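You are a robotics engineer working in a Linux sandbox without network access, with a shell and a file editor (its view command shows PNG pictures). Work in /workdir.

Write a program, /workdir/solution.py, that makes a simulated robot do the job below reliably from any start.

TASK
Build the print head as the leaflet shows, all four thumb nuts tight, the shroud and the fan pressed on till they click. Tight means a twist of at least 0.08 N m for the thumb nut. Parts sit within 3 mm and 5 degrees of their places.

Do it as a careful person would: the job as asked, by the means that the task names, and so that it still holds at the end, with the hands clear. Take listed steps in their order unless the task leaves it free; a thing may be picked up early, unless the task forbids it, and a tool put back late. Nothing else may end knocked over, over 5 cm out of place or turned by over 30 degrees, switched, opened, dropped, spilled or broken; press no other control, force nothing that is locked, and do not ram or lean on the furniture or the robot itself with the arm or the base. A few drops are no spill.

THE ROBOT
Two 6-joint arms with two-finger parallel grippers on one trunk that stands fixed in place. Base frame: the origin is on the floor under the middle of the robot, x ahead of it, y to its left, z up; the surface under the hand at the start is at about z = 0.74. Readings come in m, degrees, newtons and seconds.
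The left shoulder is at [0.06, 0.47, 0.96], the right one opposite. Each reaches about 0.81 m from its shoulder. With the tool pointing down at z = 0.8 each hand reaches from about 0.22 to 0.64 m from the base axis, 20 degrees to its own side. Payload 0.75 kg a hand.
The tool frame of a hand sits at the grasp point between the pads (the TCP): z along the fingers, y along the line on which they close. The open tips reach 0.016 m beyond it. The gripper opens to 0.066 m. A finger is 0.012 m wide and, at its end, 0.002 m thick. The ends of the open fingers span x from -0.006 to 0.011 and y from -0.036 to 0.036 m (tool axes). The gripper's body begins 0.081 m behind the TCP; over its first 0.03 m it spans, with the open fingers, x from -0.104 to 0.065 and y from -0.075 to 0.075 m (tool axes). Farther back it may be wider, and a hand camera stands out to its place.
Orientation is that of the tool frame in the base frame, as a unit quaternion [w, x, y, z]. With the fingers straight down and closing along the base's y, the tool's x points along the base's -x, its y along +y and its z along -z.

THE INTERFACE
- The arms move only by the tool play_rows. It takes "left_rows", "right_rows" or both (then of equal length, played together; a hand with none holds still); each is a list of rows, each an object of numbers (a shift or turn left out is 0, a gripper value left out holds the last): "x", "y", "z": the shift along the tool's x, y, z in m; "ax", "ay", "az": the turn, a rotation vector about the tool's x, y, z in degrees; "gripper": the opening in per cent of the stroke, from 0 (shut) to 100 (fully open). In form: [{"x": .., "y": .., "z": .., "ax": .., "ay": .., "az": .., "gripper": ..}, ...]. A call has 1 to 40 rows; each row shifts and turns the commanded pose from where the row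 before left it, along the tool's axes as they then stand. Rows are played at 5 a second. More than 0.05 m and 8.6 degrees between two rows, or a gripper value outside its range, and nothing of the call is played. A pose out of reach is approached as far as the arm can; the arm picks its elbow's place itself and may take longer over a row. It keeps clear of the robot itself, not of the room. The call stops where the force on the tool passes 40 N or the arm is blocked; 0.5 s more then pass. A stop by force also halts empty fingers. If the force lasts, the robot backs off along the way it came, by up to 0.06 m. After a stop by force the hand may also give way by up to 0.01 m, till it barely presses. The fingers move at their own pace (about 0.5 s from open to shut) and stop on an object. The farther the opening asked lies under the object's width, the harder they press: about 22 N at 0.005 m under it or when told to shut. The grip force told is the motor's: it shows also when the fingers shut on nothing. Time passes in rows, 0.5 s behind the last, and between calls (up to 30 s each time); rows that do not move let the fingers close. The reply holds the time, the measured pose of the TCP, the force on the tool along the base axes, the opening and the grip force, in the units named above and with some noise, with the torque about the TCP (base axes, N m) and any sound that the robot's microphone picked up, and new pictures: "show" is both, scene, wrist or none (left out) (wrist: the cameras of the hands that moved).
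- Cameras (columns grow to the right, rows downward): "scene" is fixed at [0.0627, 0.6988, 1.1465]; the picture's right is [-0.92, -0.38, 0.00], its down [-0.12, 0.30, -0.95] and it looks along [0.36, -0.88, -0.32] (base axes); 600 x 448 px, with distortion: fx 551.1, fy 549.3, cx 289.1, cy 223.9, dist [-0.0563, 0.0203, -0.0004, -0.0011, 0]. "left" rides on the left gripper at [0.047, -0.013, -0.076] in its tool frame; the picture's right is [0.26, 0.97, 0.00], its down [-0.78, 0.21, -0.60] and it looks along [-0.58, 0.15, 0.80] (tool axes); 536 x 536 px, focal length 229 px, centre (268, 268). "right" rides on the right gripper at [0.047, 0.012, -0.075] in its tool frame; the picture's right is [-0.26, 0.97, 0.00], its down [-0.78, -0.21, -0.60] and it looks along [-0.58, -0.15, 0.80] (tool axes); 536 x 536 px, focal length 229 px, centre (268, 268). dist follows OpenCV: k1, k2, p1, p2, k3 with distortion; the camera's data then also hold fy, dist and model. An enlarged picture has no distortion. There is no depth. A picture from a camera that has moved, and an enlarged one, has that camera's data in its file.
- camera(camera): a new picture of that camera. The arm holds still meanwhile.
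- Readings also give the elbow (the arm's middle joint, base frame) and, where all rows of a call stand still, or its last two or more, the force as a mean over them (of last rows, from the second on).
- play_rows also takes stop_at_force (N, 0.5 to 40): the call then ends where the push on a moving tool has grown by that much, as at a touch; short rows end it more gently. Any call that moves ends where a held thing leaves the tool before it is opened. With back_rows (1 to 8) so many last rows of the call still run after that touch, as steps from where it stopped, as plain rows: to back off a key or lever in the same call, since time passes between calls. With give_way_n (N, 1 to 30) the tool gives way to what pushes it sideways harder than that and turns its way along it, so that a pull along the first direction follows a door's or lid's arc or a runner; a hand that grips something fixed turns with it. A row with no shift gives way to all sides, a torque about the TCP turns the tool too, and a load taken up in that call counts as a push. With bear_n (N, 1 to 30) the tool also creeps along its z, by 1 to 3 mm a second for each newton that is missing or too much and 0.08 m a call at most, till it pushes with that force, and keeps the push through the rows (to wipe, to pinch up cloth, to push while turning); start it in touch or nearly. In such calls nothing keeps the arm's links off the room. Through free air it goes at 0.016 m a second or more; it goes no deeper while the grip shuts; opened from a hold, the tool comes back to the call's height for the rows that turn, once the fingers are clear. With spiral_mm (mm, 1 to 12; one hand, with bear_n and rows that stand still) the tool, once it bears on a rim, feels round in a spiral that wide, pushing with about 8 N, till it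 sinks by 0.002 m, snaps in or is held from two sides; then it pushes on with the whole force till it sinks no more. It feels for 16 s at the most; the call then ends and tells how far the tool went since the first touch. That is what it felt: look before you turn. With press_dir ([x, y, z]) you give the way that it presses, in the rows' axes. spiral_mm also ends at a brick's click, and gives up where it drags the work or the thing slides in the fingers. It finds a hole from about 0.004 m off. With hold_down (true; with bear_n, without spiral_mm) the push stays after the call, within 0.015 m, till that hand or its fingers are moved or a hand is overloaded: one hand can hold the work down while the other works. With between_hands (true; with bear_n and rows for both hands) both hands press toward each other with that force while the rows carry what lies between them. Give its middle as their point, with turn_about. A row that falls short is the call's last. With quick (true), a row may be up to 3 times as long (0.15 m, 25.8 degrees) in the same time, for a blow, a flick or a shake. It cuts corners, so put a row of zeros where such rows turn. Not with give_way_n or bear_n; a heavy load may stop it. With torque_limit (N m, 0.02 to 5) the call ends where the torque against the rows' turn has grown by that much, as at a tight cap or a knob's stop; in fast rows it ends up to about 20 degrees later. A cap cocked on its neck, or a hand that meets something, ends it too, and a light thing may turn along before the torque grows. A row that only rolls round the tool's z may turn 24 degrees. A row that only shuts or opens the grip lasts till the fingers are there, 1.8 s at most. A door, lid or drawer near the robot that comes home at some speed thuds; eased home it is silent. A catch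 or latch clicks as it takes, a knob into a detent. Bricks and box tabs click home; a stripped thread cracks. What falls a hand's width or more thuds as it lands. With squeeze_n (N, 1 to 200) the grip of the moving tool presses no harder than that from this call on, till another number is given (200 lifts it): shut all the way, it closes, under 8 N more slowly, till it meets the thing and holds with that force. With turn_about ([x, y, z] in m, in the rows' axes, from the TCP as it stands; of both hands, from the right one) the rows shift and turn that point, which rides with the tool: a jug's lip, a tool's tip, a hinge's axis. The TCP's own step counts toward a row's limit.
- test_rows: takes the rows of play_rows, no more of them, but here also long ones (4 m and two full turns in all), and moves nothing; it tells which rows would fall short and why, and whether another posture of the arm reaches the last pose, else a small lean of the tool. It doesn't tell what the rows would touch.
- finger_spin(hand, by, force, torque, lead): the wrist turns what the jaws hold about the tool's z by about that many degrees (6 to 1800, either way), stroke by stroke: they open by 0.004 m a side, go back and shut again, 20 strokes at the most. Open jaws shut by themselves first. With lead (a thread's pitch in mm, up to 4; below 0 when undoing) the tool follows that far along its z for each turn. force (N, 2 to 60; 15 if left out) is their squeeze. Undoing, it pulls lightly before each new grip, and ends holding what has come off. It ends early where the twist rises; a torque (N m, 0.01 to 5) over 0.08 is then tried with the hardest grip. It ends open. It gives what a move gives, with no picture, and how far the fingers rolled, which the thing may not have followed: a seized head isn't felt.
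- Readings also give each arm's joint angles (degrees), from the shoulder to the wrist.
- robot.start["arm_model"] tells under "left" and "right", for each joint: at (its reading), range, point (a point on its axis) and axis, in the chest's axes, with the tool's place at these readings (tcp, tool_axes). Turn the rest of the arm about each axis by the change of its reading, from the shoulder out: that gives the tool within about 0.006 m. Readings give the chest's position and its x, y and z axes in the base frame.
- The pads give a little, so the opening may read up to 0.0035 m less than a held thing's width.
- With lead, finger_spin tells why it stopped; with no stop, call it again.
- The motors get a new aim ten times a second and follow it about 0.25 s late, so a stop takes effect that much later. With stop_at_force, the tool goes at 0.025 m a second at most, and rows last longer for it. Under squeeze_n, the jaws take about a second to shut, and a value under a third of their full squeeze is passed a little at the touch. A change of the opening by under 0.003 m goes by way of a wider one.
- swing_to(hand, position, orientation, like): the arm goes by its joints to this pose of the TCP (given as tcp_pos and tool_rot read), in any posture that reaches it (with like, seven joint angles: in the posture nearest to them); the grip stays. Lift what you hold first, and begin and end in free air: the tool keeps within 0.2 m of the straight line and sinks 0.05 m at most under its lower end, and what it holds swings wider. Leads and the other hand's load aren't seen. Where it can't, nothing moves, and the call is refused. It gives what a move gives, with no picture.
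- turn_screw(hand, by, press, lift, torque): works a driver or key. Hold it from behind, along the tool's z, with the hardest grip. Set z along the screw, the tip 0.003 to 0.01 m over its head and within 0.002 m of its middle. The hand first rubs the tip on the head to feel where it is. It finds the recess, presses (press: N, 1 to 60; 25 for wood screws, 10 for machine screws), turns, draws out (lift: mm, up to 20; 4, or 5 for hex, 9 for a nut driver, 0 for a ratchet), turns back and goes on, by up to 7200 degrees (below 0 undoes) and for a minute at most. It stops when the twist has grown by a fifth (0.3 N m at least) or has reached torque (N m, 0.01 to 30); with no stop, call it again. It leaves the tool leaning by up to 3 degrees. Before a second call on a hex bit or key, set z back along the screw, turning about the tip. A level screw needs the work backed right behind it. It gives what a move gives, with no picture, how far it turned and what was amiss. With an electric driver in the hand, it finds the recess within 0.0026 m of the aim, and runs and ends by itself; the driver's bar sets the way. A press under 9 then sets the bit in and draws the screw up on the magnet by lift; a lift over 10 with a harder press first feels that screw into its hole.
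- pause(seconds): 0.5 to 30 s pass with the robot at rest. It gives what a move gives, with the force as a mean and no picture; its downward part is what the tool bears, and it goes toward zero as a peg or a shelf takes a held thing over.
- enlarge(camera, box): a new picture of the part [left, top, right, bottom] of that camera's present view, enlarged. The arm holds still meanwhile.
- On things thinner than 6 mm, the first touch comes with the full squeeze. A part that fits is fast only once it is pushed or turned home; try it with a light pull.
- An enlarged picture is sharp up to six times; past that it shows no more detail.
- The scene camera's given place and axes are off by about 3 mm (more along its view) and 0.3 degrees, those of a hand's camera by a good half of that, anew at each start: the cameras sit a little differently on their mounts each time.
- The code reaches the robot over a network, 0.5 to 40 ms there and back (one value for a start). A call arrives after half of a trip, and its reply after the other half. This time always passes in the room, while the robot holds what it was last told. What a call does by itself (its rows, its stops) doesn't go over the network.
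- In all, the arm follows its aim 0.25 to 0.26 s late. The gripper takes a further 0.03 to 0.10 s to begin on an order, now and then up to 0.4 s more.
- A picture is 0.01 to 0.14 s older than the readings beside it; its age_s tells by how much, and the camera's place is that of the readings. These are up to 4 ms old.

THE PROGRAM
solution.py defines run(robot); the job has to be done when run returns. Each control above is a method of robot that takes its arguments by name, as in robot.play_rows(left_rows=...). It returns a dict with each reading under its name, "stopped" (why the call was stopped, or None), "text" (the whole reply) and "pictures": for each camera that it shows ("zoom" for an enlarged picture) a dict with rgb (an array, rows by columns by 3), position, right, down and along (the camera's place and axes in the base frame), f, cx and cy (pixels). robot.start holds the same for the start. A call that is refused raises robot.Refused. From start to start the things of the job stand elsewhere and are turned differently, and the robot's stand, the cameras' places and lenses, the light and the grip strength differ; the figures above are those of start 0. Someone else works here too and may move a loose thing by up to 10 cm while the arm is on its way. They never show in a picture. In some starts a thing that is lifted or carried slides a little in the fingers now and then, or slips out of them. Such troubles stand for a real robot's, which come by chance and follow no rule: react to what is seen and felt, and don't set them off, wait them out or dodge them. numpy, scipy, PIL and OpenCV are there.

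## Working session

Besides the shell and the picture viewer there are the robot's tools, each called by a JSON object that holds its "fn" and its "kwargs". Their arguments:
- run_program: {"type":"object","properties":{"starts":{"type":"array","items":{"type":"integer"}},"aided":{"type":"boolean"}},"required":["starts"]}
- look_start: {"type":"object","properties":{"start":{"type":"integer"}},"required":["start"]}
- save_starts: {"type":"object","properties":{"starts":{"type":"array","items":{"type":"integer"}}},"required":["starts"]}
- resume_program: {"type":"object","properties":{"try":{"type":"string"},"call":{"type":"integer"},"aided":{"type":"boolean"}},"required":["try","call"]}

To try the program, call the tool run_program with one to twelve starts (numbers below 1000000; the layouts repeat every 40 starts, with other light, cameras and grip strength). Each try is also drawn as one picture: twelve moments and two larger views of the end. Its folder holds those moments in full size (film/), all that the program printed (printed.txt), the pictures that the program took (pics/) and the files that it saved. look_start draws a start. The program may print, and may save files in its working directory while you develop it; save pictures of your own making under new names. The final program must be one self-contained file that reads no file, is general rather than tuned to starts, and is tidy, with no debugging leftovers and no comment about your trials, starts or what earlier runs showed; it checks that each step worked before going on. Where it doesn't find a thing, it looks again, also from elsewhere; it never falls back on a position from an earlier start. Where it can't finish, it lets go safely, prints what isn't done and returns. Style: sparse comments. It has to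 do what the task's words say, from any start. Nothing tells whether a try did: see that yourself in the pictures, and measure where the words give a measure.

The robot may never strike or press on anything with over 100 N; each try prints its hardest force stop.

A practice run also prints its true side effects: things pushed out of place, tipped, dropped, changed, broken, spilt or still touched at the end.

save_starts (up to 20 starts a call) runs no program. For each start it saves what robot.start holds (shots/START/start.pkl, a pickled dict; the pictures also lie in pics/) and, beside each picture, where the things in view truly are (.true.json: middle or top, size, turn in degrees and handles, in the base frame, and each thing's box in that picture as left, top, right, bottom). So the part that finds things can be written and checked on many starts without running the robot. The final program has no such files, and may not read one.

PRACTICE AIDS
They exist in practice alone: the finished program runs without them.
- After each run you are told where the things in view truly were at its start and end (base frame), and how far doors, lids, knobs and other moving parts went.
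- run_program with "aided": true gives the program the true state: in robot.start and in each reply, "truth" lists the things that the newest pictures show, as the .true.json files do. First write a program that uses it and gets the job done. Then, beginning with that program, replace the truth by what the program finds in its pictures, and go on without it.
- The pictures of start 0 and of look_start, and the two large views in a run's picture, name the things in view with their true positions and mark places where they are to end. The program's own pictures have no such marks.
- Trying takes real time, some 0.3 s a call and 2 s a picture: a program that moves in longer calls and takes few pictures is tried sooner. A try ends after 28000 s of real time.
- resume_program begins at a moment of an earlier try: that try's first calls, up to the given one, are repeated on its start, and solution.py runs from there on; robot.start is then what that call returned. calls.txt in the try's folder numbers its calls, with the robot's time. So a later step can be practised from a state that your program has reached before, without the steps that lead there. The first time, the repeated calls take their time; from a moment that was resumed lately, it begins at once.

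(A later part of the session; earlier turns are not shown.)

{"fn": "run_program", "kwargs": {"starts": [8,43,56,41,48,49,52,53,54,55,57,58], "aided": true}}

```text
start 8: the program ran to its end; ended at 1047 s after 894 calls; force stops 0; side effects: none; picture: runs/037_start8/film.png
truly, at the start (base frame, m): carriage plate middle [0.578, 0.092, 0.76], turned 163.0 degrees; round spacer middle [0.326, -0.092, 0.744], turned -173.0 degrees; carriage wheel middle [0.39, -0.195, 0.745], turned 30.0 degrees; round spacer middle [0.362, -0.075, 0.744], turned -105.0 degrees; carriage wheel middle [0.453, 0.122, 0.745], turned 10.0 degrees; hex spacer middle [0.593, -0.01, 0.744], turned 60.0 degrees; carriage wheel middle [0.62, -0.214, 0.745], turned 162.0 degrees; hex spacer middle [0.652, 0.206, 0.744], turned 163.0 degrees; carriage wheel middle [0.365, 0.119, 0.745], turned -15.0 degrees; hot end mount middle [0.502, 0.246, 0.753], turned -119.0 degrees; hot end middle [0.374, 0.225, 0.751], turned 85.0 degrees; thumb nut middle [0.629, -0.307, 0.745], turned -11.0 degrees; thumb nut middle [0.454, -0.206, 0.745], turned 160.0 degrees; thumb nut middle [0.524, -0.286, 0.745], turned -30.0 degrees; thumb nut middle [0.496, -0.18, 0.745], turned -74.0 degrees; fan shroud middle [0.46, -0.061, 0.755], turned 2.0 degrees
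truly, at the end (base frame, m): carriage plate middle [0.346, -0.019, 0.76], turned 162.0 degrees; round spacer middle [0.376, -0.06, 0.75], turned 93.0 degrees; carriage wheel middle [0.376, -0.059, 0.76], turned -49.0 degrees; round spacer middle [0.299, -0.035, 0.75], turned -3.0 degrees; carriage wheel middle [0.393, -0.002, 0.76], turned 36.0 degrees; carriage wheel middle [0.317, 0.022, 0.76], turned 175.0 degrees; carriage wheel middle [0.299, -0.035, 0.76], turned -138.0 degrees; hot end mount middle [0.346, -0.019, 0.778], turned 162.0 degrees; hot end middle [0.346, -0.021, 0.784], turned 162.0 degrees; thumb nut middle [0.317, 0.022, 0.779], turned 81.0 degrees; thumb nut middle [0.376, -0.06, 0.779], turned -33.0 degrees; thumb nut middle [0.299, -0.036, 0.779], turned 153.0 degrees; thumb nut middle [0.394, -0.002, 0.779], turned 113.0 degrees; fan shroud middle [0.346, -0.019, 0.789], turned 162.0 degrees; hot end fan middle [0.346, -0.019, 0.804], turned -18.0 degrees; blue lead middle [0.396, -0.42, 0.743]

start 43: the program ran to its end; ended at 1715 s after 1608 calls; force stops 0; side effects: none; picture: runs/037_start43/film.png
truly, at the start (base frame, m): carriage plate middle [0.551, 0.367, 0.76], turned -170.0 degrees; round spacer middle [0.336, 0.136, 0.744], turned 45.0 degrees; carriage wheel middle [0.422, 0.381, 0.745], turned -31.0 degrees; round spacer middle [0.422, 0.318, 0.744], turned 153.0 degrees; carriage wheel middle [0.37, 0.024, 0.745], turned -146.0 degrees; hex spacer middle [0.263, 0.185, 0.744], turned 70.0 degrees; carriage wheel middle [0.474, 0.118, 0.745], turned -105.0 degrees; hex spacer middle [0.435, 0.131, 0.744], turned 101.0 degrees; carriage wheel middle [0.284, 0.227, 0.745], turned -59.0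 degrees; hot end mount middle [0.418, 0.227, 0.753], turned 11.0 degrees; hot end middle [0.276, 0.112, 0.751], turned -159.0 degrees; thumb nut middle [0.558, -0.189, 0.745], turned 19.0 degrees; thumb nut middle [0.475, -0.089, 0.745], turned -130.0 degrees; thumb nut middle [0.398, -0.039, 0.745], turned 1.0 degrees; thumb nut middle [0.372, -0.096, 0.745], turned 61.0 degrees; fan shroud middle [0.551, 0.083, 0.755], turned -143.0 degrees
truly, at the end (base frame, m): carriage plate middle [0.582, 0.35, 0.76], turned 91.0 degrees; round spacer middle [0.551, 0.39, 0.75], turned -104.0 degrees; carriage wheel middle [0.552, 0.39, 0.76], turned 104.0 degrees; round spacer middle [0.552, 0.31, 0.75], turned 46.0 degrees; carriage wheel middle [0.611, 0.39, 0.76], turned -59.0 degrees; hex spacer middle [0.611, 0.391, 0.75], turned 121.0 degrees; carriage wheel middle [0.552, 0.31, 0.76], turned -134.0 degrees; hot end mount middle [0.582, 0.351, 0.778], turned 91.0 degrees; hot end middle [0.276, 0.112, 0.751], turned -159.0 degrees; thumb nut middle [0.611, 0.391, 0.783], turned -49.0 degrees; thumb nut middle [0.612, 0.311, 0.779], turned 75.0 degrees; thumb nut middle [0.551, 0.39, 0.779], turned 158.0 degrees; thumb nut middle [0.552, 0.31, 0.779], turned -159.0 degrees; fan shroud middle [0.551, 0.083, 0.755], turned -143.0 degrees; hot end fan middle [0.374, -0.243, 0.745], turned -77.0 degrees; blue lead middle [0.346, -0.37, 0.743]

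start 56: the program ran to its end; ended at 1017 s after 829 calls; force stops 0; side effects: none; picture: runs/037_start56/film.png
truly, at the start (base frame, m): carriage plate middle [0.526, 0.098, 0.76], turned -93.0 degrees; round spacer middle [0.42, 0.096, 0.744], turned -34.0 degrees; carriage wheel middle [0.366, -0.115, 0.745], turned 113.0 degrees; round spacer middle [0.583, 0.293, 0.744], turned 70.0 degrees; carriage wheel middle [0.656, -0.233, 0.745], turned -162.0 degrees; hex spacer middle [0.451, 0.022, 0.744], turned 62.0 degrees; carriage wheel middle [0.392, 0.023, 0.745], turned -178.0 degrees; hex spacer middle [0.296, 0.402, 0.744], turned -25.0 degrees; carriage wheel middle [0.323, 0.153, 0.745], turned 43.0 degrees; hot end mount middle [0.432, 0.312, 0.753], turned -27.0 degrees; hot end middle [0.529, -0.071, 0.751], turned -109.0 degrees; thumb nut middle [0.56, -0.02, 0.745], turned -101.0 degrees; thumb nut middle [0.642, -0.153, 0.745], turned 78.0 degrees; thumb nut middle [0.425, -0.026, 0.745], turned -119.0 degrees; thumb nut middle [0.403, 0.132, 0.745], turned -82.0 degrees; fan shroud middle [0.508, -0.291, 0.755], turned -13.0 degrees
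truly, at the end (base frame, m): carriage plate middle [0.307, 0.035, 0.76], turned 175.0 degrees; carriage wheel middle [0.264, 0.008, 0.76], turned -85.0 degrees; round spacer middle [0.265, 0.008, 0.75], turned -71.0 degrees; carriage wheel middle [0.269, 0.068, 0.76], turned 130.0 degrees; hex spacer middle [0.269, 0.068, 0.75], turned -95.0 degrees; carriage wheel middle [0.344, 0.002, 0.76], turned -166.0 degrees; hex spacer middle [0.349, 0.062, 0.75], turned 100.0 degrees; carriage wheel middle [0.349, 0.062, 0.76], turned -170.0 degrees; hot end mount middle [0.307, 0.035, 0.778], turned 175.0 degrees; hot end middle [0.306, 0.033, 0.784], turned 175.0 degrees; thumb nut middle [0.349, 0.062, 0.779], turned 46.0 degrees; thumb nut middle [0.269, 0.068, 0.779], turned -85.0 degrees; thumb nut middle [0.264, 0.008, 0.779], turned 13.0 degrees; thumb nut middle [0.344, 0.002, 0.779], turned -18.0 degrees; fan shroud middle [0.307, 0.035, 0.789], turned -5.0 degrees; hot end fan middle [0.307, 0.035, 0.804], turned -5.0 degrees

start 41: the program ran to its end; ended at 1108 s after 895 calls; force stops 0; side effects: none; picture: runs/037_start41/film.png
truly, at the start (base frame, m): carriage plate middle [0.467, 0.008, 0.76], turned 114.0 degrees; round spacer middle [0.379, 0.167, 0.744], turned 85.0 degrees; carriage wheel middle [0.361, 0.089, 0.745], turned -123.0 degrees; round spacer middle [0.411, 0.108, 0.744], turned -94.0 degrees; carriage wheel middle [0.29, -0.037, 0.745], turned -162.0 degrees; hex spacer middle [0.358, 0.195, 0.744], turned -4.0 degrees; carriage wheel middle [0.271, -0.16, 0.745], turned 64.0 degrees; hex spacer middle [0.334, 0.296, 0.744], turned -85.0 degrees; carriage wheel middle [0.61, -0.078, 0.745], turned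 3.0 degrees; hot end mount middle [0.49, 0.181, 0.753], turned -77.0 degrees; hot end middle [0.594, 0.015, 0.751], turned -47.0 degrees; thumb nut middle [0.318, -0.309, 0.745], turned 37.0 degrees; thumb nut middle [0.604, -0.13, 0.745], turned 118.0 degrees; thumb nut middle [0.372, -0.355, 0.745], turned -133.0 degrees; thumb nut middle [0.544, -0.12, 0.745], turned 18.0 degrees; fan shroud middle [0.596, 0.106, 0.755], turned -151.0 degrees
truly, at the end (base frame, m): carriage plate middle [0.36, -0.216, 0.76], turned -6.0 degrees; round spacer middle [0.323, -0.182, 0.75], turned 168.0 degrees; carriage wheel middle [0.317, -0.242, 0.76], turned 84.0 degrees; round spacer middle [0.403, -0.19, 0.75], turned 174.0 degrees; carriage wheel middle [0.403, -0.19, 0.76], turned 139.0 degrees; carriage wheel middle [0.323, -0.182, 0.76], turned -176.0 degrees; carriage wheel middle [0.397, -0.249, 0.76], turned 129.0 degrees; hot end mount middle [0.36, -0.216, 0.778], turned -6.0 degrees; hot end middle [0.36, -0.213, 0.784], turned -6.0 degrees; thumb nut middle [0.323, -0.182, 0.779], turned 64.0 degrees; thumb nut middle [0.397, -0.25, 0.779], turned -119.0 degrees; thumb nut middle [0.403, -0.19, 0.779], turned -63.0 degrees; thumb nut middle [0.317, -0.242, 0.779], turned 115.0 degrees; fan shroud middle [0.36, -0.216, 0.789], turned 174.0 degrees; hot end fan middle [0.36, -0.216, 0.804], turned -6.0 degrees; blue lead middle [0.346, -0.42, 0.743]

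start 48: the program ran to its end; ended at 1274 s after 1083 calls; force stops 0; side effects: none; picture: runs/037_start48/film.png
truly, at the start (base frame, m): carriage plate middle [0.578, 0.092, 0.76], turned 163.0 degrees; round spacer middle [0.326, -0.092, 0.744], turned -173.0 degrees; carriage wheel middle [0.39, -0.195, 0.745], turned 30.0 degrees; round spacer middle [0.362, -0.075, 0.744], turned -105.0 degrees; carriage wheel middle [0.453, 0.122, 0.745], turned 10.0 degrees; hex spacer middle [0.593, -0.01, 0.744], turned 60.0 degrees; carriage wheel middle [0.62, -0.214, 0.745], turned 162.0 degrees; hex spacer middle [0.652, 0.206, 0.744], turned 163.0 degrees; carriage wheel middle [0.365, 0.119, 0.745], turned -15.0 degrees; hot end mount middle [0.502, 0.246, 0.753], turned -119.0 degrees; hot end middle [0.374, 0.225, 0.751], turned 85.0 degrees; thumb nut middle [0.629, -0.307, 0.745], turned -11.0 degrees; thumb nut middle [0.454, -0.206, 0.745], turned 160.0 degrees; thumb nut middle [0.524, -0.286, 0.745], turned -30.0 degrees; thumb nut middle [0.496, -0.18, 0.745], turned -74.0 degrees; fan shroud middle [0.46, -0.061, 0.755], turned 2.0 degrees
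truly, at the end (base frame, m): carriage plate middle [0.351, -0.023, 0.76], turned 99.0 degrees; round spacer middle [0.327, -0.067, 0.75], turned 27.0 degrees; carriage wheel middle [0.327, -0.067, 0.76], turned -116.0 degrees; round spacer middle [0.315, 0.012, 0.75], turned -68.0 degrees; carriage wheel middle [0.386, -0.058, 0.76], turned -24.0 degrees; carriage wheel middle [0.374, 0.021, 0.76], turned 110.0 degrees; hex spacer middle [0.386, -0.058, 0.75], turned 36.0 degrees; carriage wheel middle [0.315, 0.012, 0.76], turned 157.0 degrees; hot end mount middle [0.351, -0.023, 0.778], turned 99.0 degrees; hot end middle [0.349, -0.023, 0.784], turned 98.0 degrees; thumb nut middle [0.327, -0.067, 0.779], turned -98.0 degrees; thumb nut middle [0.315, 0.012, 0.779], turned 101.0 degrees; thumb nut middle [0.386, -0.058, 0.779], turned 88.0 degrees; fan shroud middle [0.351, -0.023, 0.789], turned -81.0 degrees; hot end fan middle [0.351, -0.023, 0.804], turned 9.0 degrees; blue lead middle [0.396, -0.42, 0.743]

start 49: the program ran to its end; ended at 1154 s after 995 calls; force stops 0; side effects: none; picture: runs/037_start49/film.png
truly, at the start (base frame, m): carriage plate middle [0.519, 0.004, 0.76], turned -148.0 degrees; round spacer middle [0.349, 0.207, 0.744], turned 136.0 degrees; carriage wheel middle [0.654, -0.172, 0.745], turned 36.0 degrees; round spacer middle [0.433, 0.095, 0.744], turned 36.0 degrees; carriage wheel middle [0.466, -0.356, 0.745], turned -118.0 degrees; hex spacer middle [0.304, 0.198, 0.744], turned 74.0 degrees; carriage wheel middle [0.663, -0.239, 0.745], turned -6.0 degrees; hex spacer middle [0.528, 0.145, 0.744], turned 61.0 degrees; carriage wheel middle [0.621, -0.086, 0.745], turned 162.0 degrees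; hot end mount middle [0.605, 0.289, 0.753], turned 58.0 degrees; hot end middle [0.605, 0.143, 0.751], turned 97.0 degrees; thumb nut middle [0.352, 0.035, 0.745], turned 119.0 degrees; thumb nut middle [0.347, -0.17, 0.745], turned -110.0 degrees; thumb nut middle [0.517, -0.125, 0.745], turned -146.0 degrees; thumb nut middle [0.311, 0.085, 0.745], turned -31.0 degrees; fan shroud middle [0.513, -0.254, 0.755], turned -22.0 degrees
truly, at the end (base frame, m): carriage plate middle [0.448, 0.201, 0.76], turned -176.0 degrees; carriage wheel middle [0.486, 0.233, 0.76], turned 129.0 degrees; carriage wheel middle [0.49, 0.173, 0.76], turned 10.0 degrees; hex spacer middle [0.486, 0.233, 0.75], turned 122.0 degrees; carriage wheel middle [0.41, 0.168, 0.76], turned -64.0 degrees; hex spacer middle [0.406, 0.228, 0.75], turned -48.0 degrees; carriage wheel middle [0.406, 0.228, 0.76], turned 75.0 degrees; hot end mount middle [0.448, 0.201, 0.778], turned 4.0 degrees; hot end middle [0.449, 0.196, 0.784], turned -176.0 degrees; thumb nut middle [0.41, 0.168, 0.779], turned -83.0 degrees; thumb nut middle [0.486, 0.233, 0.779], turned 80.0 degrees; thumb nut middle [0.406, 0.228, 0.779], turned 44.0 degrees; thumb nut middle [0.49, 0.173, 0.779], turned 115.0 degrees; fan shroud middle [0.448, 0.201, 0.789], turned 4.0 degrees; hot end fan middle [0.448, 0.201, 0.804], turned -176.0 degrees; blue lead middle [0.396, -0.47, 0.743]

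start 52: the program ran to its end; ended at 897 s after 790 calls; force stops 0; side effects: none; picture: runs/037_start52/film.png
truly, at the start (base frame, m): carriage plate middle [0.518, -0.06, 0.76], turned 14.0 degrees; round spacer middle [0.38, 0.253, 0.744], turned 173.0 degrees; carriage wheel middle [0.376, 0.123, 0.745], turned 83.0 degrees; round spacer middle [0.45, 0.09, 0.744], turned 50.0 degrees; carriage wheel middle [0.589, -0.148, 0.745], turned 156.0 degrees; hex spacer middle [0.44, 0.237, 0.744], turned 122.0 degrees; carriage wheel middle [0.357, -0.086, 0.745], turned -73.0 degrees; hex spacer middle [0.392, -0.038, 0.744], turned 155.0 degrees; carriage wheel middle [0.291, 0.198, 0.745], turned 12.0 degrees; hot end mount middle [0.582, 0.243, 0.753], turned -45.0 degrees; hot end middle [0.45, 0.153, 0.751], turned 19.0 degrees; thumb nut middle [0.391, 0.182, 0.745], turned -151.0 degrees; thumb nut middle [0.382, -0.162, 0.745], turned -164.0 degrees; thumb nut middle [0.33, 0.098, 0.745], turned -140.0 degrees; thumb nut middle [0.509, -0.15, 0.745], turned -14.0 degrees; fan shroud middle [0.561, 0.119, 0.755], turned -147.0 degrees
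truly, at the end (base frame, m): carriage plate middle [0.346, -0.008, 0.76], turned -66.0 degrees; carriage wheel middle [0.39, -0.033, 0.76], turned 61.0 degrees; round spacer middle [0.39, -0.032, 0.75], turned 45.0 degrees; carriage wheel middle [0.335, -0.057, 0.76], turned 102.0 degrees; hex spacer middle [0.302, 0.016, 0.75], turned -4.0 degrees; carriage wheel middle [0.302, 0.016, 0.76], turned -4.0 degrees; hex spacer middle [0.335, -0.057, 0.75], turned -24.0 degrees; carriage wheel middle [0.357, 0.04, 0.76], turned -170.0 degrees; hot end mount middle [0.346, -0.009, 0.778], turned -66.0 degrees; hot end middle [0.348, -0.008, 0.784], turned -66.0 degrees; thumb nut middle [0.357, 0.04, 0.779], turned -81.0 degrees; thumb nut middle [0.302, 0.016, 0.779], turned -25.0 degrees; thumb nut middle [0.39, -0.033, 0.779], turned -33.0 degrees; thumb nut middle [0.335, -0.057, 0.779], turned 163.0 degrees; fan shroud middle [0.346, -0.009, 0.789], turned -66.0 degrees; hot end fan middle [0.346, -0.009, 0.804], turned 24.0 degrees

start 53: the program ran to its end; ended at 955 s after 848 calls; force stops 0; side effects: none; picture: runs/037_start53/film.png
truly, at the start (base frame, m): carriage plate middle [0.451, -0.004, 0.76], turned 125.0 degrees; round spacer middle [0.579, 0.067, 0.744], turned 174.0 degrees; carriage wheel middle [0.295, -0.232, 0.745], turned -159.0 degrees; round spacer middle [0.244, 0.17, 0.744], turned -47.0 degrees; carriage wheel middle [0.533, -0.168, 0.745], turned -79.0 degrees; hex spacer middle [0.358, 0.324, 0.744], turned -130.0 degrees; carriage wheel middle [0.296, 0.105, 0.745], turned 54.0 degrees; hex spacer middle [0.337, 0.097, 0.744], turned -77.0 degrees; carriage wheel middle [0.489, -0.203, 0.745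], turned 87.0 degrees; hot end mount middle [0.526, 0.311, 0.753], turned 125.0 degrees; hot end middle [0.461, 0.161, 0.751], turned 25.0 degrees; thumb nut middle [0.589, 0.124, 0.745], turned 178.0 degrees; thumb nut middle [0.325, -0.115, 0.745], turned 175.0 degrees; thumb nut middle [0.268, -0.093, 0.745], turned 125.0 degrees; thumb nut middle [0.263, -0.155, 0.745], turned 101.0 degrees; fan shroud middle [0.428, -0.252, 0.755], turned 129.0 degrees
truly, at the end (base frame, m): carriage plate middle [0.337, 0.026, 0.76], turned 24.0 degrees; round spacer middle [0.361, 0.069, 0.75], turned 80.0 degrees; carriage wheel middle [0.288, 0.037, 0.76], turned 36.0 degrees; round spacer middle [0.288, 0.037, 0.75], turned 160.0 degrees; carriage wheel middle [0.385, 0.014, 0.76], turned -105.0 degrees; carriage wheel middle [0.361, 0.069, 0.76], turned -84.0 degrees; carriage wheel middle [0.312, -0.018, 0.76], turned -7.0 degrees; hot end mount middle [0.336, 0.026, 0.778], turned 24.0 degrees; hot end middle [0.336, 0.028, 0.784], turned 24.0 degrees; thumb nut middle [0.385, 0.014, 0.779], turned -78.0 degrees; thumb nut middle [0.312, -0.018, 0.779], turned -52.0 degrees; thumb nut middle [0.361, 0.069, 0.779], turned -139.0 degrees; thumb nut middle [0.288, 0.037, 0.779], turned -175.0 degrees; fan shroud middle [0.336, 0.026, 0.789], turned -156.0 degrees; hot end fan middle [0.336, 0.026, 0.804], turned -156.0 degrees; blue lead middle [0.346, -0.37, 0.743]

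start 54: the program ran to its end; ended at 1003 s after 845 calls; force stops 0; side effects: none; picture: runs/037_start54/film.png
truly, at the start (base frame, m): carriage plate middle [0.506, 0.054, 0.76], turned 118.0 degrees; round spacer middle [0.576, 0.175, 0.744], turned -35.0 degrees; carriage wheel middle [0.472, -0.094, 0.745], turned 30.0 degrees; round spacer middle [0.381, 0.219, 0.744], turned 2.0 degrees; carriage wheel middle [0.337, 0.183, 0.745], turned -147.0 degrees; hex spacer middle [0.266, 0.287, 0.744], turned 8.0 degrees; carriage wheel middle [0.407, 0.096, 0.745], turned 106.0 degrees; hex spacer middle [0.267, 0.34, 0.744], turned -3.0 degrees; carriage wheel middle [0.319, 0.135, 0.745], turned 152.0 degrees; hot end mount middle [0.547, 0.329, 0.753], turned -139.0 degrees; hot end middle [0.404, 0.366, 0.751], turned -173.0 degrees; thumb nut middle [0.623, 0.02, 0.745], turned 144.0 degrees; thumb nut middle [0.322, -0.076, 0.745], turned -29.0 degrees; thumb nut middle [0.275, 0.169, 0.745], turned -118.0 degrees; thumb nut middle [0.527, 0.158, 0.745], turned 13.0 degrees; fan shroud middle [0.619, -0.153, 0.755], turned 13.0 degrees
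truly, at the end (base frame, m): carriage plate middle [0.375, 0.002, 0.76], turned -82.0 degrees; carriage wheel middle [0.35, -0.042, 0.76], turned -139.0 degrees; carriage wheel middle [0.399, 0.045, 0.76], turned -29.0 degrees; hex spacer middle [0.34, 0.037, 0.75], turned -164.0 degrees; carriage wheel middle [0.339, 0.037, 0.76], turned -82.0 degrees; carriage wheel middle [0.41, -0.034, 0.76], turned -112.0 degrees; hot end mount middle [0.375, 0.001, 0.778], turned -82.0 degrees; hot end middle [0.377, 0.001, 0.784], turned -82.0 degrees; thumb nut middle [0.35, -0.042, 0.779], turned -128.0 degrees; thumb nut middle [0.34, 0.037, 0.779], turned 59.0 degrees; thumb nut middle [0.399, 0.045, 0.779], turned -138.0 degrees; thumb nut middle [0.41, -0.034, 0.779], turned -20.0 degrees; fan shroud middle [0.375, 0.001, 0.789], turned -82.0 degrees; hot end fan middle [0.375, 0.001, 0.804], turned -172.0 degrees; blue lead middle [0.346, -0.37, 0.743]; black lead middle [0.346, -0.5, 0.743]

start 55: the program ran to its end; ended at 876 s after 871 calls; force stops 0; side effects: none; picture: runs/037_start55/film.png
truly, at the start (base frame, m): carriage plate middle [0.405, -0.06, 0.76], turned -90.0 degrees; round spacer middle [0.254, 0.184, 0.744], turned -167.0 degrees; round spacer middle [0.354, 0.186, 0.744], turned 92.0 degrees; carriage wheel middle [0.316, -0.247, 0.745], turned 149.0 degrees; hex spacer middle [0.527, -0.058, 0.744], turned -33.0 degrees; carriage wheel middle [0.329, 0.073, 0.745], turned -115.0 degrees; hex spacer middle [0.226, 0.032, 0.744], turned -28.0 degrees; carriage wheel middle [0.36, -0.407, 0.745], turned -134.0 degrees; hot end mount middle [0.448, 0.113, 0.753], turned 67.0 degrees; hot end middle [0.461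, -0.171, 0.751], turned 123.0 degrees; thumb nut middle [0.353, -0.362, 0.745], turned 19.0 degrees; thumb nut middle [0.333, -0.203, 0.745], turned -119.0 degrees; thumb nut middle [0.567, -0.168, 0.745], turned 65.0 degrees; thumb nut middle [0.291, -0.312, 0.745], turned -101.0 degrees; fan shroud middle [0.476, -0.319, 0.755], turned 21.0 degrees; hot end fan middle [0.281, -0.112, 0.745], turned -176.0 degrees
truly, at the end (base frame, m): carriage plate middle [0.411, -0.203, 0.772], turned 64.0 degrees; round spacer middle [0.368, -0.223, 0.751], turned 48.0 degrees; carriage wheel middle [0.454, -0.181, 0.782], turned 122.0 degrees; round spacer middle [0.403, -0.153, 0.767], turned -126.0 degrees; carriage wheel middle [0.402, -0.154, 0.776], turned 171.0 degrees; hex spacer middle [0.456, -0.18, 0.773], turned 136.0 degrees; carriage wheel middle [0.367, -0.224, 0.761], turned 172.0 degrees; carriage wheel middle [0.42, -0.252, 0.767], turned 146.0 degrees; hot end mount middle [0.407, -0.206, 0.789], turned 64.0 degrees; hot end middle [0.462, -0.171, 0.751], turned 123.0 degrees; thumb nut middle [0.358, -0.344, 0.745], turned 50.0 degrees; thumb nut middle [0.364, -0.227, 0.779], turned -122.0 degrees; thumb nut middle [0.567, -0.168, 0.745], turned 65.0 degrees; thumb nut middle [0.398, -0.156, 0.795], turned -112.0 degrees; fan shroud middle [0.476, -0.319, 0.755], turned 21.0 degrees; hot end fan middle [0.281, -0.112, 0.745], turned -176.0 degrees

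start 57: the program ran to its end; ended at 967 s after 925 calls; force stops 0; side effects: none; picture: runs/037_start57/film.png
truly, at the start (base frame, m): carriage plate middle [0.528, -0.085, 0.76], turned -180.0 degrees; round spacer middle [0.323, 0.043, 0.744], turned -4.0 degrees; carriage wheel middle [0.397, 0.107, 0.745], turned 14.0 degrees; round spacer middle [0.249, 0.019, 0.744], turned 111.0 degrees; carriage wheel middle [0.601, -0.341, 0.745], turned -105.0 degrees; hex spacer middle [0.39, 0.063, 0.744], turned 29.0 degrees; carriage wheel middle [0.321, -0.097, 0.745], turned -139.0 degrees; hex spacer middle [0.57, 0.015, 0.744], turned 53.0 degrees; carriage wheel middle [0.269, -0.187, 0.745], turned 14.0 degrees; hot end mount middle [0.507, 0.143, 0.753], turned -115.0 degrees; hot end middle [0.32, 0.174, 0.751], turned -66.0 degrees; thumb nut middle [0.247, 0.07, 0.745], turned -72.0 degrees; thumb nut middle [0.4, -0.034, 0.745], turned -26.0 degrees; thumb nut middle [0.322, -0.272, 0.745], turned -117.0 degrees; thumb nut middle [0.372, -0.243, 0.745], turned 39.0 degrees; fan shroud middle [0.404, -0.396, 0.755], turned 128.0 degrees
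truly, at the end (base frame, m): carriage plate middle [0.393, -0.156, 0.76], turned 81.0 degrees; round spacer middle [0.37, -0.111, 0.75], turned 3.0 degrees; carriage wheel middle [0.429, -0.121, 0.76], turned 171.0 degrees; round spacer middle [0.357, -0.191, 0.75], turned -20.0 degrees; carriage wheel middle [0.417, -0.2, 0.76], turned 171.0 degrees; carriage wheel middle [0.37, -0.111, 0.76], turned -132.0 degrees; carriage wheel middle [0.357, -0.191, 0.76], turned -144.0 degrees; hot end mount middle [0.393, -0.156, 0.778], turned 81.0 degrees; hot end middle [0.391, -0.156, 0.784], turned 81.0 degrees; thumb nut middle [0.429, -0.121, 0.779], turned 82.0 degrees; thumb nut middle [0.417, -0.2, 0.779], turned 59.0 degrees; thumb nut middle [0.357, -0.19, 0.779], turned -43.0 degrees; thumb nut middle [0.37, -0.111, 0.779], turned 127.0 degrees; fan shroud middle [0.393, -0.156, 0.789], turned 81.0 degrees; hot end fan middle [0.393, -0.156, 0.804], turned 171.0 degrees; guide post middle [0.455, 0.379, 0.776], turned -90.0 degrees

start 58: the program ran to its end; ended at 1723 s after 1354 calls; force stops 0; side effects: none; picture: runs/037_start58/film.png
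truly, at the start (base frame, m): carriage plate middle [0.455, 0.097, 0.76], turned -43.0 degrees; round spacer middle [0.576, 0.257, 0.744], turned 116.0 degrees; carriage wheel middle [0.389, -0.044, 0.745], turned 4.0 degrees; round spacer middle [0.341, 0.081, 0.744], turned 177.0 degrees; carriage wheel middle [0.446, -0.042, 0.745], turned 31.0 degrees; hex spacer middle [0.353, 0.141, 0.744], turned -130.0 degrees; carriage wheel middle [0.337, -0.087, 0.745], turned 92.0 degrees; hex spacer middle [0.665, 0.119, 0.744], turned -21.0 degrees; carriage wheel middle [0.581, 0.035, 0.745], turned 159.0 degrees; hot end mount middle [0.415, 0.31, 0.753], turned -52.0 degrees; hot end middle [0.335, 0.203, 0.751], turned -92.0 degrees; thumb nut middle [0.567, -0.203, 0.745], turned -96.0 degrees; thumb nut middle [0.39, -0.208, 0.745], turned -73.0 degrees; thumb nut middle [0.651, -0.153, 0.745], turned -40.0 degrees; thumb nut middle [0.417, -0.129, 0.745], turned 50.0 degrees; fan shroud middle [0.523, -0.127, 0.755], turned 62.0 degrees
truly, at the end (base frame, m): carriage plate middle [0.342, 0.213, 0.76], turned 94.0 degrees; round spacer middle [0.309, 0.251, 0.75], turned -112.0 degrees; carriage wheel middle [0.315, 0.171, 0.76], turned -160.0 degrees; carriage wheel middle [0.309, 0.251, 0.76], turned -82.0 degrees; hex spacer middle [0.369, 0.255, 0.75], turned -105.0 degrees; carriage wheel middle [0.369, 0.255, 0.76], turned 72.0 degrees; hot end mount middle [0.342, 0.213, 0.778], turned 94.0 degrees; hot end middle [0.28, 0.229, 0.751], turned -13.0 degrees; thumb nut middle [0.374, 0.175, 0.779], turned -40.0 degrees; thumb nut middle [0.314, 0.171, 0.779], turned -74.0 degrees; thumb nut middle [0.369, 0.255, 0.779], turned 78.0 degrees; thumb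 nut middle [0.309, 0.251, 0.779], turned 58.0 degrees; fan shroud middle [0.523, -0.127, 0.755], turned 62.0 degrees; hot end fan middle [0.579, 0.131, 0.745], turned 74.0 degrees; blue lead middle [0.396, -0.37, 0.743]; black lead middle [0.396, -0.5, 0.743]
```

```bash
cd /workdir; for s in 8 43 56 41 48 49 52 53 54 55 57 58; do echo "#### $s"; grep -E 'Trying|Stopped|built|All parts|HEARD|While|END|slid|== site|forget|STOP' runs/037_start$s/log.txt | cut -c1-170; done
```

```text
#### 8
  forget hotend [372.45 224.48]
  forget wheel [356.36 119.51]
  forget wheel [442.83 117.54]
  forget plate [563.91  87.24]
  forget mount [500.14 242.61]
== site [0.36 0.01] ['fan']
== site [0.36 0.01] []
  STOP right stopped in row 6 (right hand): the torque grew by the amount asked; the commanded pose is now the measured one
  STOP right stopped in row 9 (right hand): the torque grew by the amount asked; the commanded pose is now the measured one
== site [ 0.35 -0.01] ['shroud']
== site [ 0.35 -0.01] []
    slid [350.  -12.5] [-1.28 -0.96 -1.47 -0.27  0.1   0.14] press -9.4
  STOP right stopped in row 6 (right hand): the torque grew by the amount asked; the commanded pose is now the measured one
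  STOP right stopped in row 6 (right hand): the torque grew by the amount asked; the commanded pose is now the measured one
  HEARD 842 snap
  HEARD 878 snap
The print head is built.
END clock 1047 calls 894 real 2363
#### 43
  STOP left stopped in row 6 (left hand): the torque grew by the amount asked; the commanded pose is now the measured one
  STOP left stopped in row 4 (left hand): the torque grew by the amount asked; the commanded pose is now the measured one
  STOP left stopped in row 15 (left hand): the torque grew by the amount asked; the commanded pose is now the measured one
Trying again: the nut is not on its post.
Trying again: there is no nut within reach.
Trying again: there is no nut within reach.
Trying again: there is no nut within reach.
Trying again: there is no nut within reach.
Trying again: there is no nut within reach.
Trying again: there is no nut within reach.
Trying again: there is no nut within reach.
Stopped: too many setbacks. Not fitted: nut, hotend, shroud, fan.
END clock 1715 calls 1608 real 2878
#### 56
== site [0.34 0.  ] ['wheel']
== site [0.34 0.  ] []
Trying again: the hex is not where it was.
  STOP left stopped in row 8 (left hand): the torque grew by the amount asked; the commanded pose is now the measured one
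  STOP right stopped in row 14 (right hand): the torque grew by the amount asked; the commanded pose is now the measured one
  STOP left stopped in row 8 (left hand): the torque grew by the amount asked; the commanded pose is now the measured one
  STOP right stopped in row 14 (right hand): the torque grew by the amount asked; the commanded pose is now the measured one
  HEARD 780 snap
  HEARD 822 snap
The print head is built.
END clock 1017 calls 829 real 2211
#### 41
== site [ 0.37 -0.2 ] []
  STOP right stopped in row 10 (right hand): the torque grew by the amount asked; the commanded pose is now the measured one
  STOP right stopped in row 18 (right hand): the torque grew by the amount asked; the commanded pose is now the measured one
  STOP right stopped in row 12 (right hand): the torque grew by the amount asked; the commanded pose is now the measured one
  STOP right stopped in row 9 (right hand): the torque grew by the amount asked; the commanded pose is now the measured one
  HEARD 858 snap
  HEARD 888 snap
The print head is built.
END clock 1108 calls 895 real 2369
#### 48
== site [0.36 0.01] ['fan']
== site [0.36 0.01] []
  STOP right stopped in row 6 (right hand): the torque grew by the amount asked; the commanded pose is now the measured one
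  STOP right stopped in row 3 (right hand): the torque grew by the amount asked; the commanded pose is now the measured one
  STOP right stopped in row 5 (right hand): the torque grew by the amount asked; the commanded pose is now the measured one
  STOP right stopped in row 15 (right hand): the torque grew by the amount asked; the commanded pose is now the measured one
  HEARD 1047 snap
  HEARD 1076 snap
The print head is built.
END clock 1274 calls 1083 real 2492
#### 49
== site [0.45 0.2 ] []
Trying again: the round is not where it was.
  STOP left stopped in row 9 (left hand): the torque grew by the amount asked; the commanded pose is now the measured one
  STOP left stopped in row 4 (left hand): the torque grew by the amount asked; the commanded pose is now the measured one
  STOP left stopped in row 15 (left hand): the torque grew by the amount asked; the commanded pose is now the measured one
  STOP left stopped in row 6 (left hand): the torque grew by the amount asked; the commanded pose is now the measured one
  HEARD 943 snap
  HEARD 988 snap
The print head is built.
END clock 1154 calls 995 real 2355
#### 52
== site [0.33 0.03] []
Trying again: the mount is not where it was.
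  STOP left stopped in row 4 (left hand): the torque grew by the amount asked; the commanded pose is now the measured one
  STOP left stopped in row 4 (left hand): the torque grew by the amount asked; the commanded pose is now the measured one
  STOP right stopped in row 4 (right hand): the torque grew by the amount asked; the commanded pose is now the measured one
  STOP right stopped in row 5 (right hand): the torque grew by the amount asked; the commanded pose is now the measured one
  HEARD 753 snap
  HEARD 783 snap
The print head is built.
END clock 897 calls 790 real 2040
#### 53
== site [0.35 0.  ] []
  STOP right stopped in row 7 (right hand): the torque grew by the amount asked; the commanded pose is now the measured one
  STOP right stopped in row 11 (right hand): the torque grew by the amount asked; the commanded pose is now the measured one
  STOP right stopped in row 6 (right hand): the torque grew by the amount asked; the commanded pose is now the measured one
  STOP left stopped in row 10 (left hand): the torque grew by the amount asked; the commanded pose is now the measured one
  HEARD 781 snap
  HEARD 840 snap
The print head is built.
END clock 955 calls 848 real 2197
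#### 54
== site [0.31 0.01] []
  STOP left stopped in row 15 (left hand): the torque grew by the amount asked; the commanded pose is now the measured one
Trying again: the nut is not where it was.
  STOP left stopped in row 12 (left hand): the torque grew by the amount asked; the commanded pose is now the measured one
== site [0.32 0.01] []
    slid [320.   12.5] [-0.53  2.42 -1.25  0.13 -0.04 -0.14] press -2.2
  STOP right stopped in row 10 (right hand): the torque grew by the amount asked; the commanded pose is now the measured one
  STOP right stopped in row 5 (right hand): the torque grew by the amount asked; the commanded pose is now the measured one
  HEARD 808 snap
  HEARD 839 snap
The print head is built.
END clock 1003 calls 845 real 2316
#### 55
== site [ 0.35 -0.01] []
Trying again: the wheel is not where it was.
  STOP left stopped in row 5 (left hand): the torque grew by the amount asked; the commanded pose is now the measured one
  STOP right stopped in row 10 (right hand): the torque grew by the amount asked; the commanded pose is now the measured one
Trying again: the plate is not where it was.
  forget fan [ 278.02 -114.6 ]
  HEARD 647 thud
  forget hotend [ 457.27 -176.79]
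  forget hotend [ 458.56 -177.18]
Stopped: the plate was not found again. Not fitted: nut, nut, hotend, shroud, fan.
END clock 876 calls 871 real 1994
#### 57
== site [ 0.4  -0.16] []
  STOP right stopped in row 11 (right hand): the torque grew by the amount asked; the commanded pose is now the measured one
  STOP right stopped in row 14 (right hand): the torque grew by the amount asked; the commanded pose is now the measured one
  STOP right stopped in row 9 (right hand): the torque grew by the amount asked; the commanded pose is now the measured one
  STOP right stopped in row 13 (right hand): the torque grew by the amount asked; the commanded pose is now the measured one
  HEARD 870 snap
  HEARD 918 snap
The print head is built.
END clock 967 calls 925 real 2304
#### 58
== site [0.46 0.19] []
  STOP left stopped in row 18 (left hand): the torque grew by the amount asked; the commanded pose is now the measured one
  STOP left stopped in row 7 (left hand): the torque grew by the amount asked; the commanded pose is now the measured one
Trying again: the nut is not where it was.
  STOP left stopped in row 16 (left hand): the torque grew by the amount asked; the commanded pose is now the measured one
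  STOP left stopped in row 4 (left hand): the torque grew by the amount asked; the commanded pose is now the measured one
Trying again: there is no hotend within reach.
Trying again: there is no hotend within reach.
Trying again: there is no hotend within reach.
Trying again: there is no hotend within reach.
Trying again: there is no hotend within reach.
Trying again: there is no hotend within reach.
Trying again: there is no hotend within reach.
Trying again: there is no hotend within reach.
Stopped: too many setbacks. Not fitted: hotend, shroud, fan.
END clock 1723 calls 1354 real 3738
```

```bash
cd /workdir; grep -n 'mount' runs/037_start49/log.txt | cut -c1-260 | head -60
```

```text
6:   spot pic  [602. 295.] ['mount']
7:   pic 3 (call 7, 4 s) mount 0.91/400 c0.27 s7 +0/0
85:   spot pic  [608. 298.] ['mount']
86:   pic 39 (call 44, 9 s) mount 0.91/400 c0.56 s2 +0/0
87:  found mount [606.36 290.16] -123 0.84 0.86
90:   pic 41 (call 47, 11 s) plate 0.78/335 s10 [3.6, 1.3, -1.1]; mount 0.73/400 s2 [-0.4, 0.9, -0.5]; hotend 0.56/230 s2 [-0.4, -0.2, -1.0]; hex 0.61/93 s3 [0.2, -0.1, -3.3] +0/0
109:   pic 50 (call 58, 23 s) mount 0.71/219 s0 [0.4, 0.5, -0.5]; !nut 0.41/57 s2 [-1.3, -0.3, 1.2]; hex 0.74/82 s3 [-1.7, -0.4, 0.5]; round 0.69/106 s0 [-0.6, -0.2, -0.8] +0/0
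148:   pic 69 (call 85, 40 s) plate 0.76/305 s2 [1.6, 0.8, -0.8]; mount 0.71/220 s2 [-2.0, 0.6, -0.2]; fan 0.87/217 s1 [-0.5, -0.0, -0.2]; wheel 0.74/77 s2 [1.2, -0.5, 0.3]; nut 0.72/69 s1 [-0.5, 1.3, -0.2] +6/6
160:   pic 73 (call 98, 66 s) mount 0.90/95 s1 [-0.6, 0.8, 1.8]; shroud 0.87/19 s0 [0.1, -0.0, 0.2]; fan 0.82/110 s0 [0.2, -0.5, 0.1]; nut 0.84/50 s1 [-0.1, -0.8, 0.0]; round 0.63/44 s0 [-0.1, 0.4, 0.1] +1/1
164:   pic 75 (call 103, 71 s) plate 0.74/264 s1 [-0.0, -0.3, -0.4]; mount 0.85/182 s1 [-0.5, -0.3, 0.0]; nut 0.84/53 s0 [-0.1, -0.4, -0.4]; round 0.65/100 s1 [0.5, -0.4, -0.8] +0/0
170:   pic 78 (call 109, 79 s) plate 0.76/303 s1 [0.6, -0.6, -0.6]; mount 0.78/18 s0 [0.1, -0.1, 0.1]; hotend 0.59/84 s0 [0.4, 0.2, 0.2]; wheel 0.73/90 s0 [1.7, -1.6, -1.6]; nut 0.77/70 s0 [-0.1, -0.6, -1.1] +3/3
175:   pic 80 (call 112, 82 s) plate 0.74/186 s0 [0.2, 0.3, 0.2]; mount 0.84/85 s0 [-0.0, -0.2, 0.1]; hotend 0.68/213 s0 [0.0, 0.1, -0.0]; hex 0.77/87 s2 [-0.6, -0.5, -0.3]; round 0.63/106 s0 [0.4, 0.1, -0.5] +0/0
178:   pic 81 (call 114, 83 s) plate 0.72/171 s0 [-0.0, 0.1, 0.0]; mount 0.84/81 s0 [-0.0, -0.1, 0.0]; hotend 0.66/211 s1 [0.3, 0.2, -0.3]; round 0.60/106 s0 [0.2, -0.1, 0.0] +0/0
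183:   pic 82 (call 120, 90 s) plate 0.78/209 s1 [0.0, 0.2, -0.3]; mount 0.59/125 s0 [0.0, -0.1, 0.3]; hex 0.63/93 s1 [0.5, -0.6, -1.5] +0/0
189:   pic 84 (call 124, 92 s) plate 0.76/181 s1 [0.2, -0.1, -0.2]; mount 0.56/97 s0 [-0.0, -0.0, 0.0]; hex 0.65/93 s1 [0.7, -0.5, -1.6] +0/0
192:   pic 85 (call 127, 96 s) plate 0.77/172 s1 [0.2, -0.2, 0.1]; mount 0.57/100 s0 [-0.1, 0.1, 0.1]; hex 0.81/21 s1 [0.6, -0.1, -0.0] +0/0
196:   pic 87 (call 131, 99 s) plate 0.70/282 s1 [0.2, -0.4, -0.4]; mount 0.74/244 s1 [-0.4, 0.3, -0.0]; hex 0.66/93 s2 [0.5, -0.5, -1.7] +0/0
261:   pic 107 (call 183, 155 s) plate 0.60/327 s0 [0.3, -0.0, 0.3]; mount 0.84/83 s1 [-0.6, 0.2, -0.2]; wheel 0.74/40 s3 [-0.6, -1.4, -1.0]; hex 0.61/93 s2 [-0.2, -0.1, -1.8] +0/0
265:   pic 108 (call 186, 157 s) plate 0.58/268 s0 [-0.1, -0.1, -0.2]; mount 0.78/43 s1 [-0.2, 0.1, -0.2]; hex 0.62/93 s1 [0.4, -0.2, -1.4] +0/0
299:   pic 118 (call 217, 195 s) plate 0.64/400 s1 [-0.9, -0.9, -0.1]; mount 0.48/400 s1 [-0.4, -0.6, -0.0]; nut 0.93/59 s1 [0.5, 1.1, -0.2] +0/0
303:   pic 120 (call 222, 200 s) plate 0.62/400 s1 [-0.2, -0.6, 0.2]; mount 0.52/400 s1 [-0.5, -0.4, 0.0]; fan 0.90/21 s2 [-0.7, -0.9, 0.6]; wheel 0.83/102 s1 [1.3, 1.2, -0.9]; nut 0.87/69 s2 [0.2, 0.4, 0.2] +0/0
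316:   pic 123 (call 235, 224 s) plate 0.68/336 s1 [0.2, 1.0, 0.2]; mount 0.69/364 s0 [0.1, -0.1, -0.1]; hotend 0.70/32 s0 [-0.1, -0.0, -0.0] +0/0
321:   pic 125 (call 238, 225 s) plate 0.70/281 s0 [-0.2, -0.0, -0.1]; mount 0.65/351 s1 [-0.2, -0.2, 0.1]; hotend 0.75/22 s0 [-0.1, -0.1, 0.0] +0/0
331:   pic 126 (call 248, 236 s) plate 0.70/239 s1 [-0.8, -0.2, -0.1]; mount 0.63/334 s1 [-0.0, -0.2, 0.2] +0/0
335:   pic 128 (call 252, 239 s) plate 0.69/354 s0 [0.2, 0.2, -0.2]; mount 0.68/400 s0 [-0.0, -0.0, -0.0]; hotend 0.70/27 s0 [-0.0, 0.1, -0.1] +0/0
348:   pic 132 (call 263, 255 s) plate 0.67/354 s3 [1.3, 1.2, -0.7]; !mount 0.44/384 s1 [0.4, -0.4, 0.1]; nut 0.81/69 s5 [-1.3, -0.8, -0.6]; nut 0.89/68 s1 [0.3, 0.1, -0.5] +0/0
352:   pic 134 (call 268, 260 s) plate 0.63/400 s1 [0.6, 0.4, 0.1]; mount 0.50/400 s1 [0.2, -0.5, -0.1]; wheel 0.87/102 s0 [0.4, 0.8, -0.5]; nut 0.85/69 s1 [-0.2, 0.3, -0.5]; nut 0.90/68 s1 [0.3, -0.0, -0.4] +0/0
524:== pick mount [605.56 291.03] left tilt 20 0 width 0.0298 clock 424
525:   pic 184 (call 420, 429 s) mount 0.80/400 s0 [-0.2, 0.6, 0.1]; hotend 0.47/123 s1 [-0.9, -0.1, 0.1] +0/0
528:   pic 185 (call 422, 430 s) mount 0.74/400 s0 [-0.1, 0.2, 0.1]; hotend 0.50/22 s0 [-0.3, -0.1, 0.2] +0/0
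530:    TRUE mount [0.604, 0.287, 0.753] yaw 58.0 tilt 0 [0.74, 0.766] mine [605.9 291.5 740. ]
582:    TRUE mount [0.449, 0.195, 0.778] yaw 57.0 tilt 0 [0.765, 0.791] mine [449.  196.5 765.3]
647:  STOP left stopped in row 9 (left hand): the torque grew by the amount asked; the commanded pose is now the measured one
707:  STOP left stopped in row 4 (left hand): the torque grew by the amount asked; the commanded pose is now the measured one
785:  STOP left stopped in row 15 (left hand): the torque grew by the amount asked; the commanded pose is now the measured one
877:  STOP left stopped in row 6 (left hand): the torque grew by the amount asked; the commanded pose is now the measured one
```

```bash
cd /workdir; n=$(grep -n 'nut is not on its post' runs/037_start43/log.txt | head -1 | cut -d: -f1); sed -n "$((n-75)),$((n+3))p" runs/037_start43/log.txt | cut -c1-250
```

```text
    settle [-0.    0.26 -3.6   0.08  0.24 -0.  ]
    settle [ 0.79  0.1   0.85 -0.04 -0.08  0.02]
    settle [-2.18  1.19  1.63  0.07  0.14  0.01]
    settle [-1.13  0.89  2.54 -0.13  0.01  0.11]
    settle [-2.09  0.24 -5.89  0.06  0.33  0.08]
    settle [ 0.82 -0.39  2.07 -0.01  0.04 -0.05]
    settle [ 0.77 -0.29  0.48 -0.05 -0.33 -0.07]
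    settle [-0.45 -0.02  1.89  0.   -0.07 -0.03]
    bear 25 press 23.4 [17.1 -4.2 27.4]
    WRENCH False 0.11 rolled 44.6 twist 0.127 press 24.5
   pic 220 (call 684, 801 s) plate 0.72/400 s0 [0.4, -0.3, 0.3] +0/0
    nut turns 5.99 plate turned -0.3 [('car', [0.577, 0.345, 0.76], 96.0, 0), ('thu', [0.61, 0.308, 0.779], 107.0, 0)]
    settle [-4.29 -0.47 -8.72  0.08  0.79 -0.  ]
    settle [-2.17  0.3  -4.03  0.3   0.43 -0.13]
    settle [-1.    1.07 -1.71  0.03  0.22 -0.12]
    settle [ 2.06 -0.06  0.89 -0.34 -0.65 -0.06]
    settle [-0.02 -0.29  1.29 -0.42 -0.11 -0.02]
    bear 26 press 24.3 [ 2.5 -2.1 27.2]
  STOP left stopped in row 15 (left hand): the torque grew by the amount asked; the commanded pose is now the measured one
    WRENCH True 0.11 rolled 30.9 twist -0.036 press 0.6
   pic 221 (call 695, 816 s) plate 0.73/400 s0 [0.0, 0.1, -0.1] +0/0
    nut turns 5.98 plate turned -4.9 [('car', [0.581, 0.348, 0.76], 91.0, 0), ('thu', [0.611, 0.308, 0.779], 75.0, 0)]
== pick nut [ 560.99 -189.89] right tilt 10 0 width 0.019399999999999997 clock 816
   pic 222 (call 698, 824 s) nut 0.88/69 s1 [-0.6, 0.7, -1.3] +0/0
    settle [  3.81   2.67 -19.62   0.39  -0.87  -0.06]
    settle [ 0.74 -0.9   2.86 -0.07 -0.08 -0.14]
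   pic 223 (call 700, 825 s) nut 0.90/68 s0 [0.6, 0.2, -0.5] +0/0
    settle [ 1.53 -0.17  1.13 -0.03 -0.31 -0.02]
    settle [-1.09 -0.26  1.36  0.08  0.15 -0.07]
    TRUE nut [0.558, -0.189, 0.745] yaw 19.0 tilt 0 [0.74, 0.75] mine [ 560.6 -189.6  740. ]
    closed 0.0183 [-1.84 -1.18  1.01 -0.23  0.36  0.13]
   pic 224 (call 706, 832 s) plate 0.56/309 s0 [0.5, 0.0, 0.2]; hotend 0.50/84 s0 [0.3, 0.2, -0.1] +0/0
    grip 0.80/60 s3 [ 7.27 -0.27 17.31] moved [ 0.3  -0.27 -1.47 -0.09  0.03 -0.08] w 0.0183
   pic 225 (call 707, 832 s)  +0/0
    down [265.   27.5] [-2.5   1.16 -0.44  0.72  0.32  0.13] press 7.3
   pic 226 (call 711, 837 s) plate 0.51/400 s0 [0.2, -0.8, 0.3]; hotend 0.42/123 s0 [-0.1, 0.1, -0.3]; nut 0.86/68 s1 [0.5, 0.7, -1.1] +0/0
    TRUE nut [0.267, 0.026, 0.745] yaw 58.0 tilt 0 [0.74, 0.75] mine [267.7  26.4 740. ]
== pick nut [267.66  26.41] left tilt 0 0 width 0.019399999999999997 clock 837
   pic 227 (call 714, 844 s) hotend 0.47/189 s0 [0.4, 0.1, 0.2]; fan 0.79/219 s1 [1.0, -1.2, 0.5]; nut 0.88/68 s0 [0.1, 0.0, -0.9] +0/0
    settle [ -1.16  -2.39 -23.41  -0.81   0.23  -0.48]
    settle [-0.52 -2.33  4.24 -0.54  0.29 -0.14]
    settle [ 0.01 -0.84  4.96 -0.21  0.32  0.19]
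   pic 228 (call 717, 846 s) hotend 0.42/147 s0 [0.1, -0.2, 0.2]; fan 0.81/219 s1 [0.6, -1.1, 0.1]; nut 0.90/68 s0 [0.2, -0.2, -0.6] +0/0
    settle [-0.71  1.18 -0.77  0.03  0.2   0.28]
    settle [ 0.03 -0.07 -0.75 -0.33  0.02  0.28]
    TRUE nut [0.267, 0.026, 0.745] yaw 59.0 tilt 0 [0.74, 0.75] mine [267.6  26.7 740. ]
    closed 0.0183 [ 0.19 -0.09 -0.64 -0.3  -0.11  0.13]
   pic 229 (call 724, 861 s) plate 0.66/400 s1 [0.2, -0.0, 0.4] +0/0
    grip 0.78/59 s2 [ 0.37  0.33 19.79] moved [ 0.08  0.32 -0.34  0.23  0.2  -0.28] w 0.0183
   pic 230 (call 725, 861 s) plate 0.70/136 s3 [0.2, -0.1, 0.3] +0/0
    settle [ 0.88  5.37 -4.62  0.94 -0.49 -0.26]
    settle [ 0.67  1.85  4.38  0.58 -0.36  0.11]
    settle [ 0.21  0.37 -2.18  0.06 -0.05  0.07]
    settle [ 1.17  0.53  2.37 -0.05 -0.28  0.01]
    settle [-1.54  0.62 -0.09  0.06  0.21 -0.02]
    settle [-0.28  0.17 -2.38  0.05 -0.09 -0.06]
    settle [ 1.4  -0.32  1.5   0.06 -0.04 -0.11]
    settle [-0.66 -0.71  1.43 -0.04  0.7   0.4 ]
   pic 231 (call 733, 869 s) plate 0.65/400 s2 [-0.2, 0.2, -0.5] +0/0
    settle [-0.71 -0.57  0.71  0.03  0.68  0.34]
    settle [-0.24 -0.77  0.32  0.01  0.55  0.12]
    settle [ 0.86  0.7  -0.14  0.36  0.29 -0.31]
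    settle [-1.71  0.26 -3.4   0.23  0.7  -0.06]
    settle [ 0.09  0.01  1.87  0.08 -0.25  0.09]
   pic 232 (call 740, 876 s) plate 0.64/400 s1 [0.5, 0.6, -0.2] +0/0
    grip 0.76/59 s0 [ 0.33  0.32 19.78] moved [-0.04 -0.01 -0.    0.07  0.33 -0.  ] w 0.0183
   pic 233 (call 741, 876 s) plate 0.73/89 s2 [0.2, -0.0, -0.2] +0/0
    off [-0.84  0.16  4.38 -0.04 -0.25  0.31] press 8.3 [ 4.  -0.1 11.3]
   pic 234 (call 746, 885 s) plate 0.65/400 s1 [0.3, 0.0, 0.1] +0/0
    nut turns 0.91 plate turned 0.0 [('car', [0.581, 0.349, 0.76], 90.0, 0), ('thu', [0.611, 0.389, 0.783], -51.0, 0)]
    settle [-0.94 -0.85  2.21  0.32  0.3   0.  ]
    settle [-1.89 -0.26 -4.86  0.04  0.38 -0.42]
    settle [-1.24  1.7  -1.42 -0.06  0.3  -0.16]
    settle [ 2.21  0.33  2.2  -0.18 -0.5  -0.15]
    settle [-4.8  -0.67 -4.3   0.07  0.67 -0.13]
Trying again: the nut is not on its post.
   pic 235 (call 755, 899 s) plate 0.62/400 s5 [1.1, 1.9, 0.1] +0/0
  gather ['nut']
   pic 236 (call 757, 901 s) plate 0.71/400 s1 [0.0, 0.5, 0.0] +0/0
```

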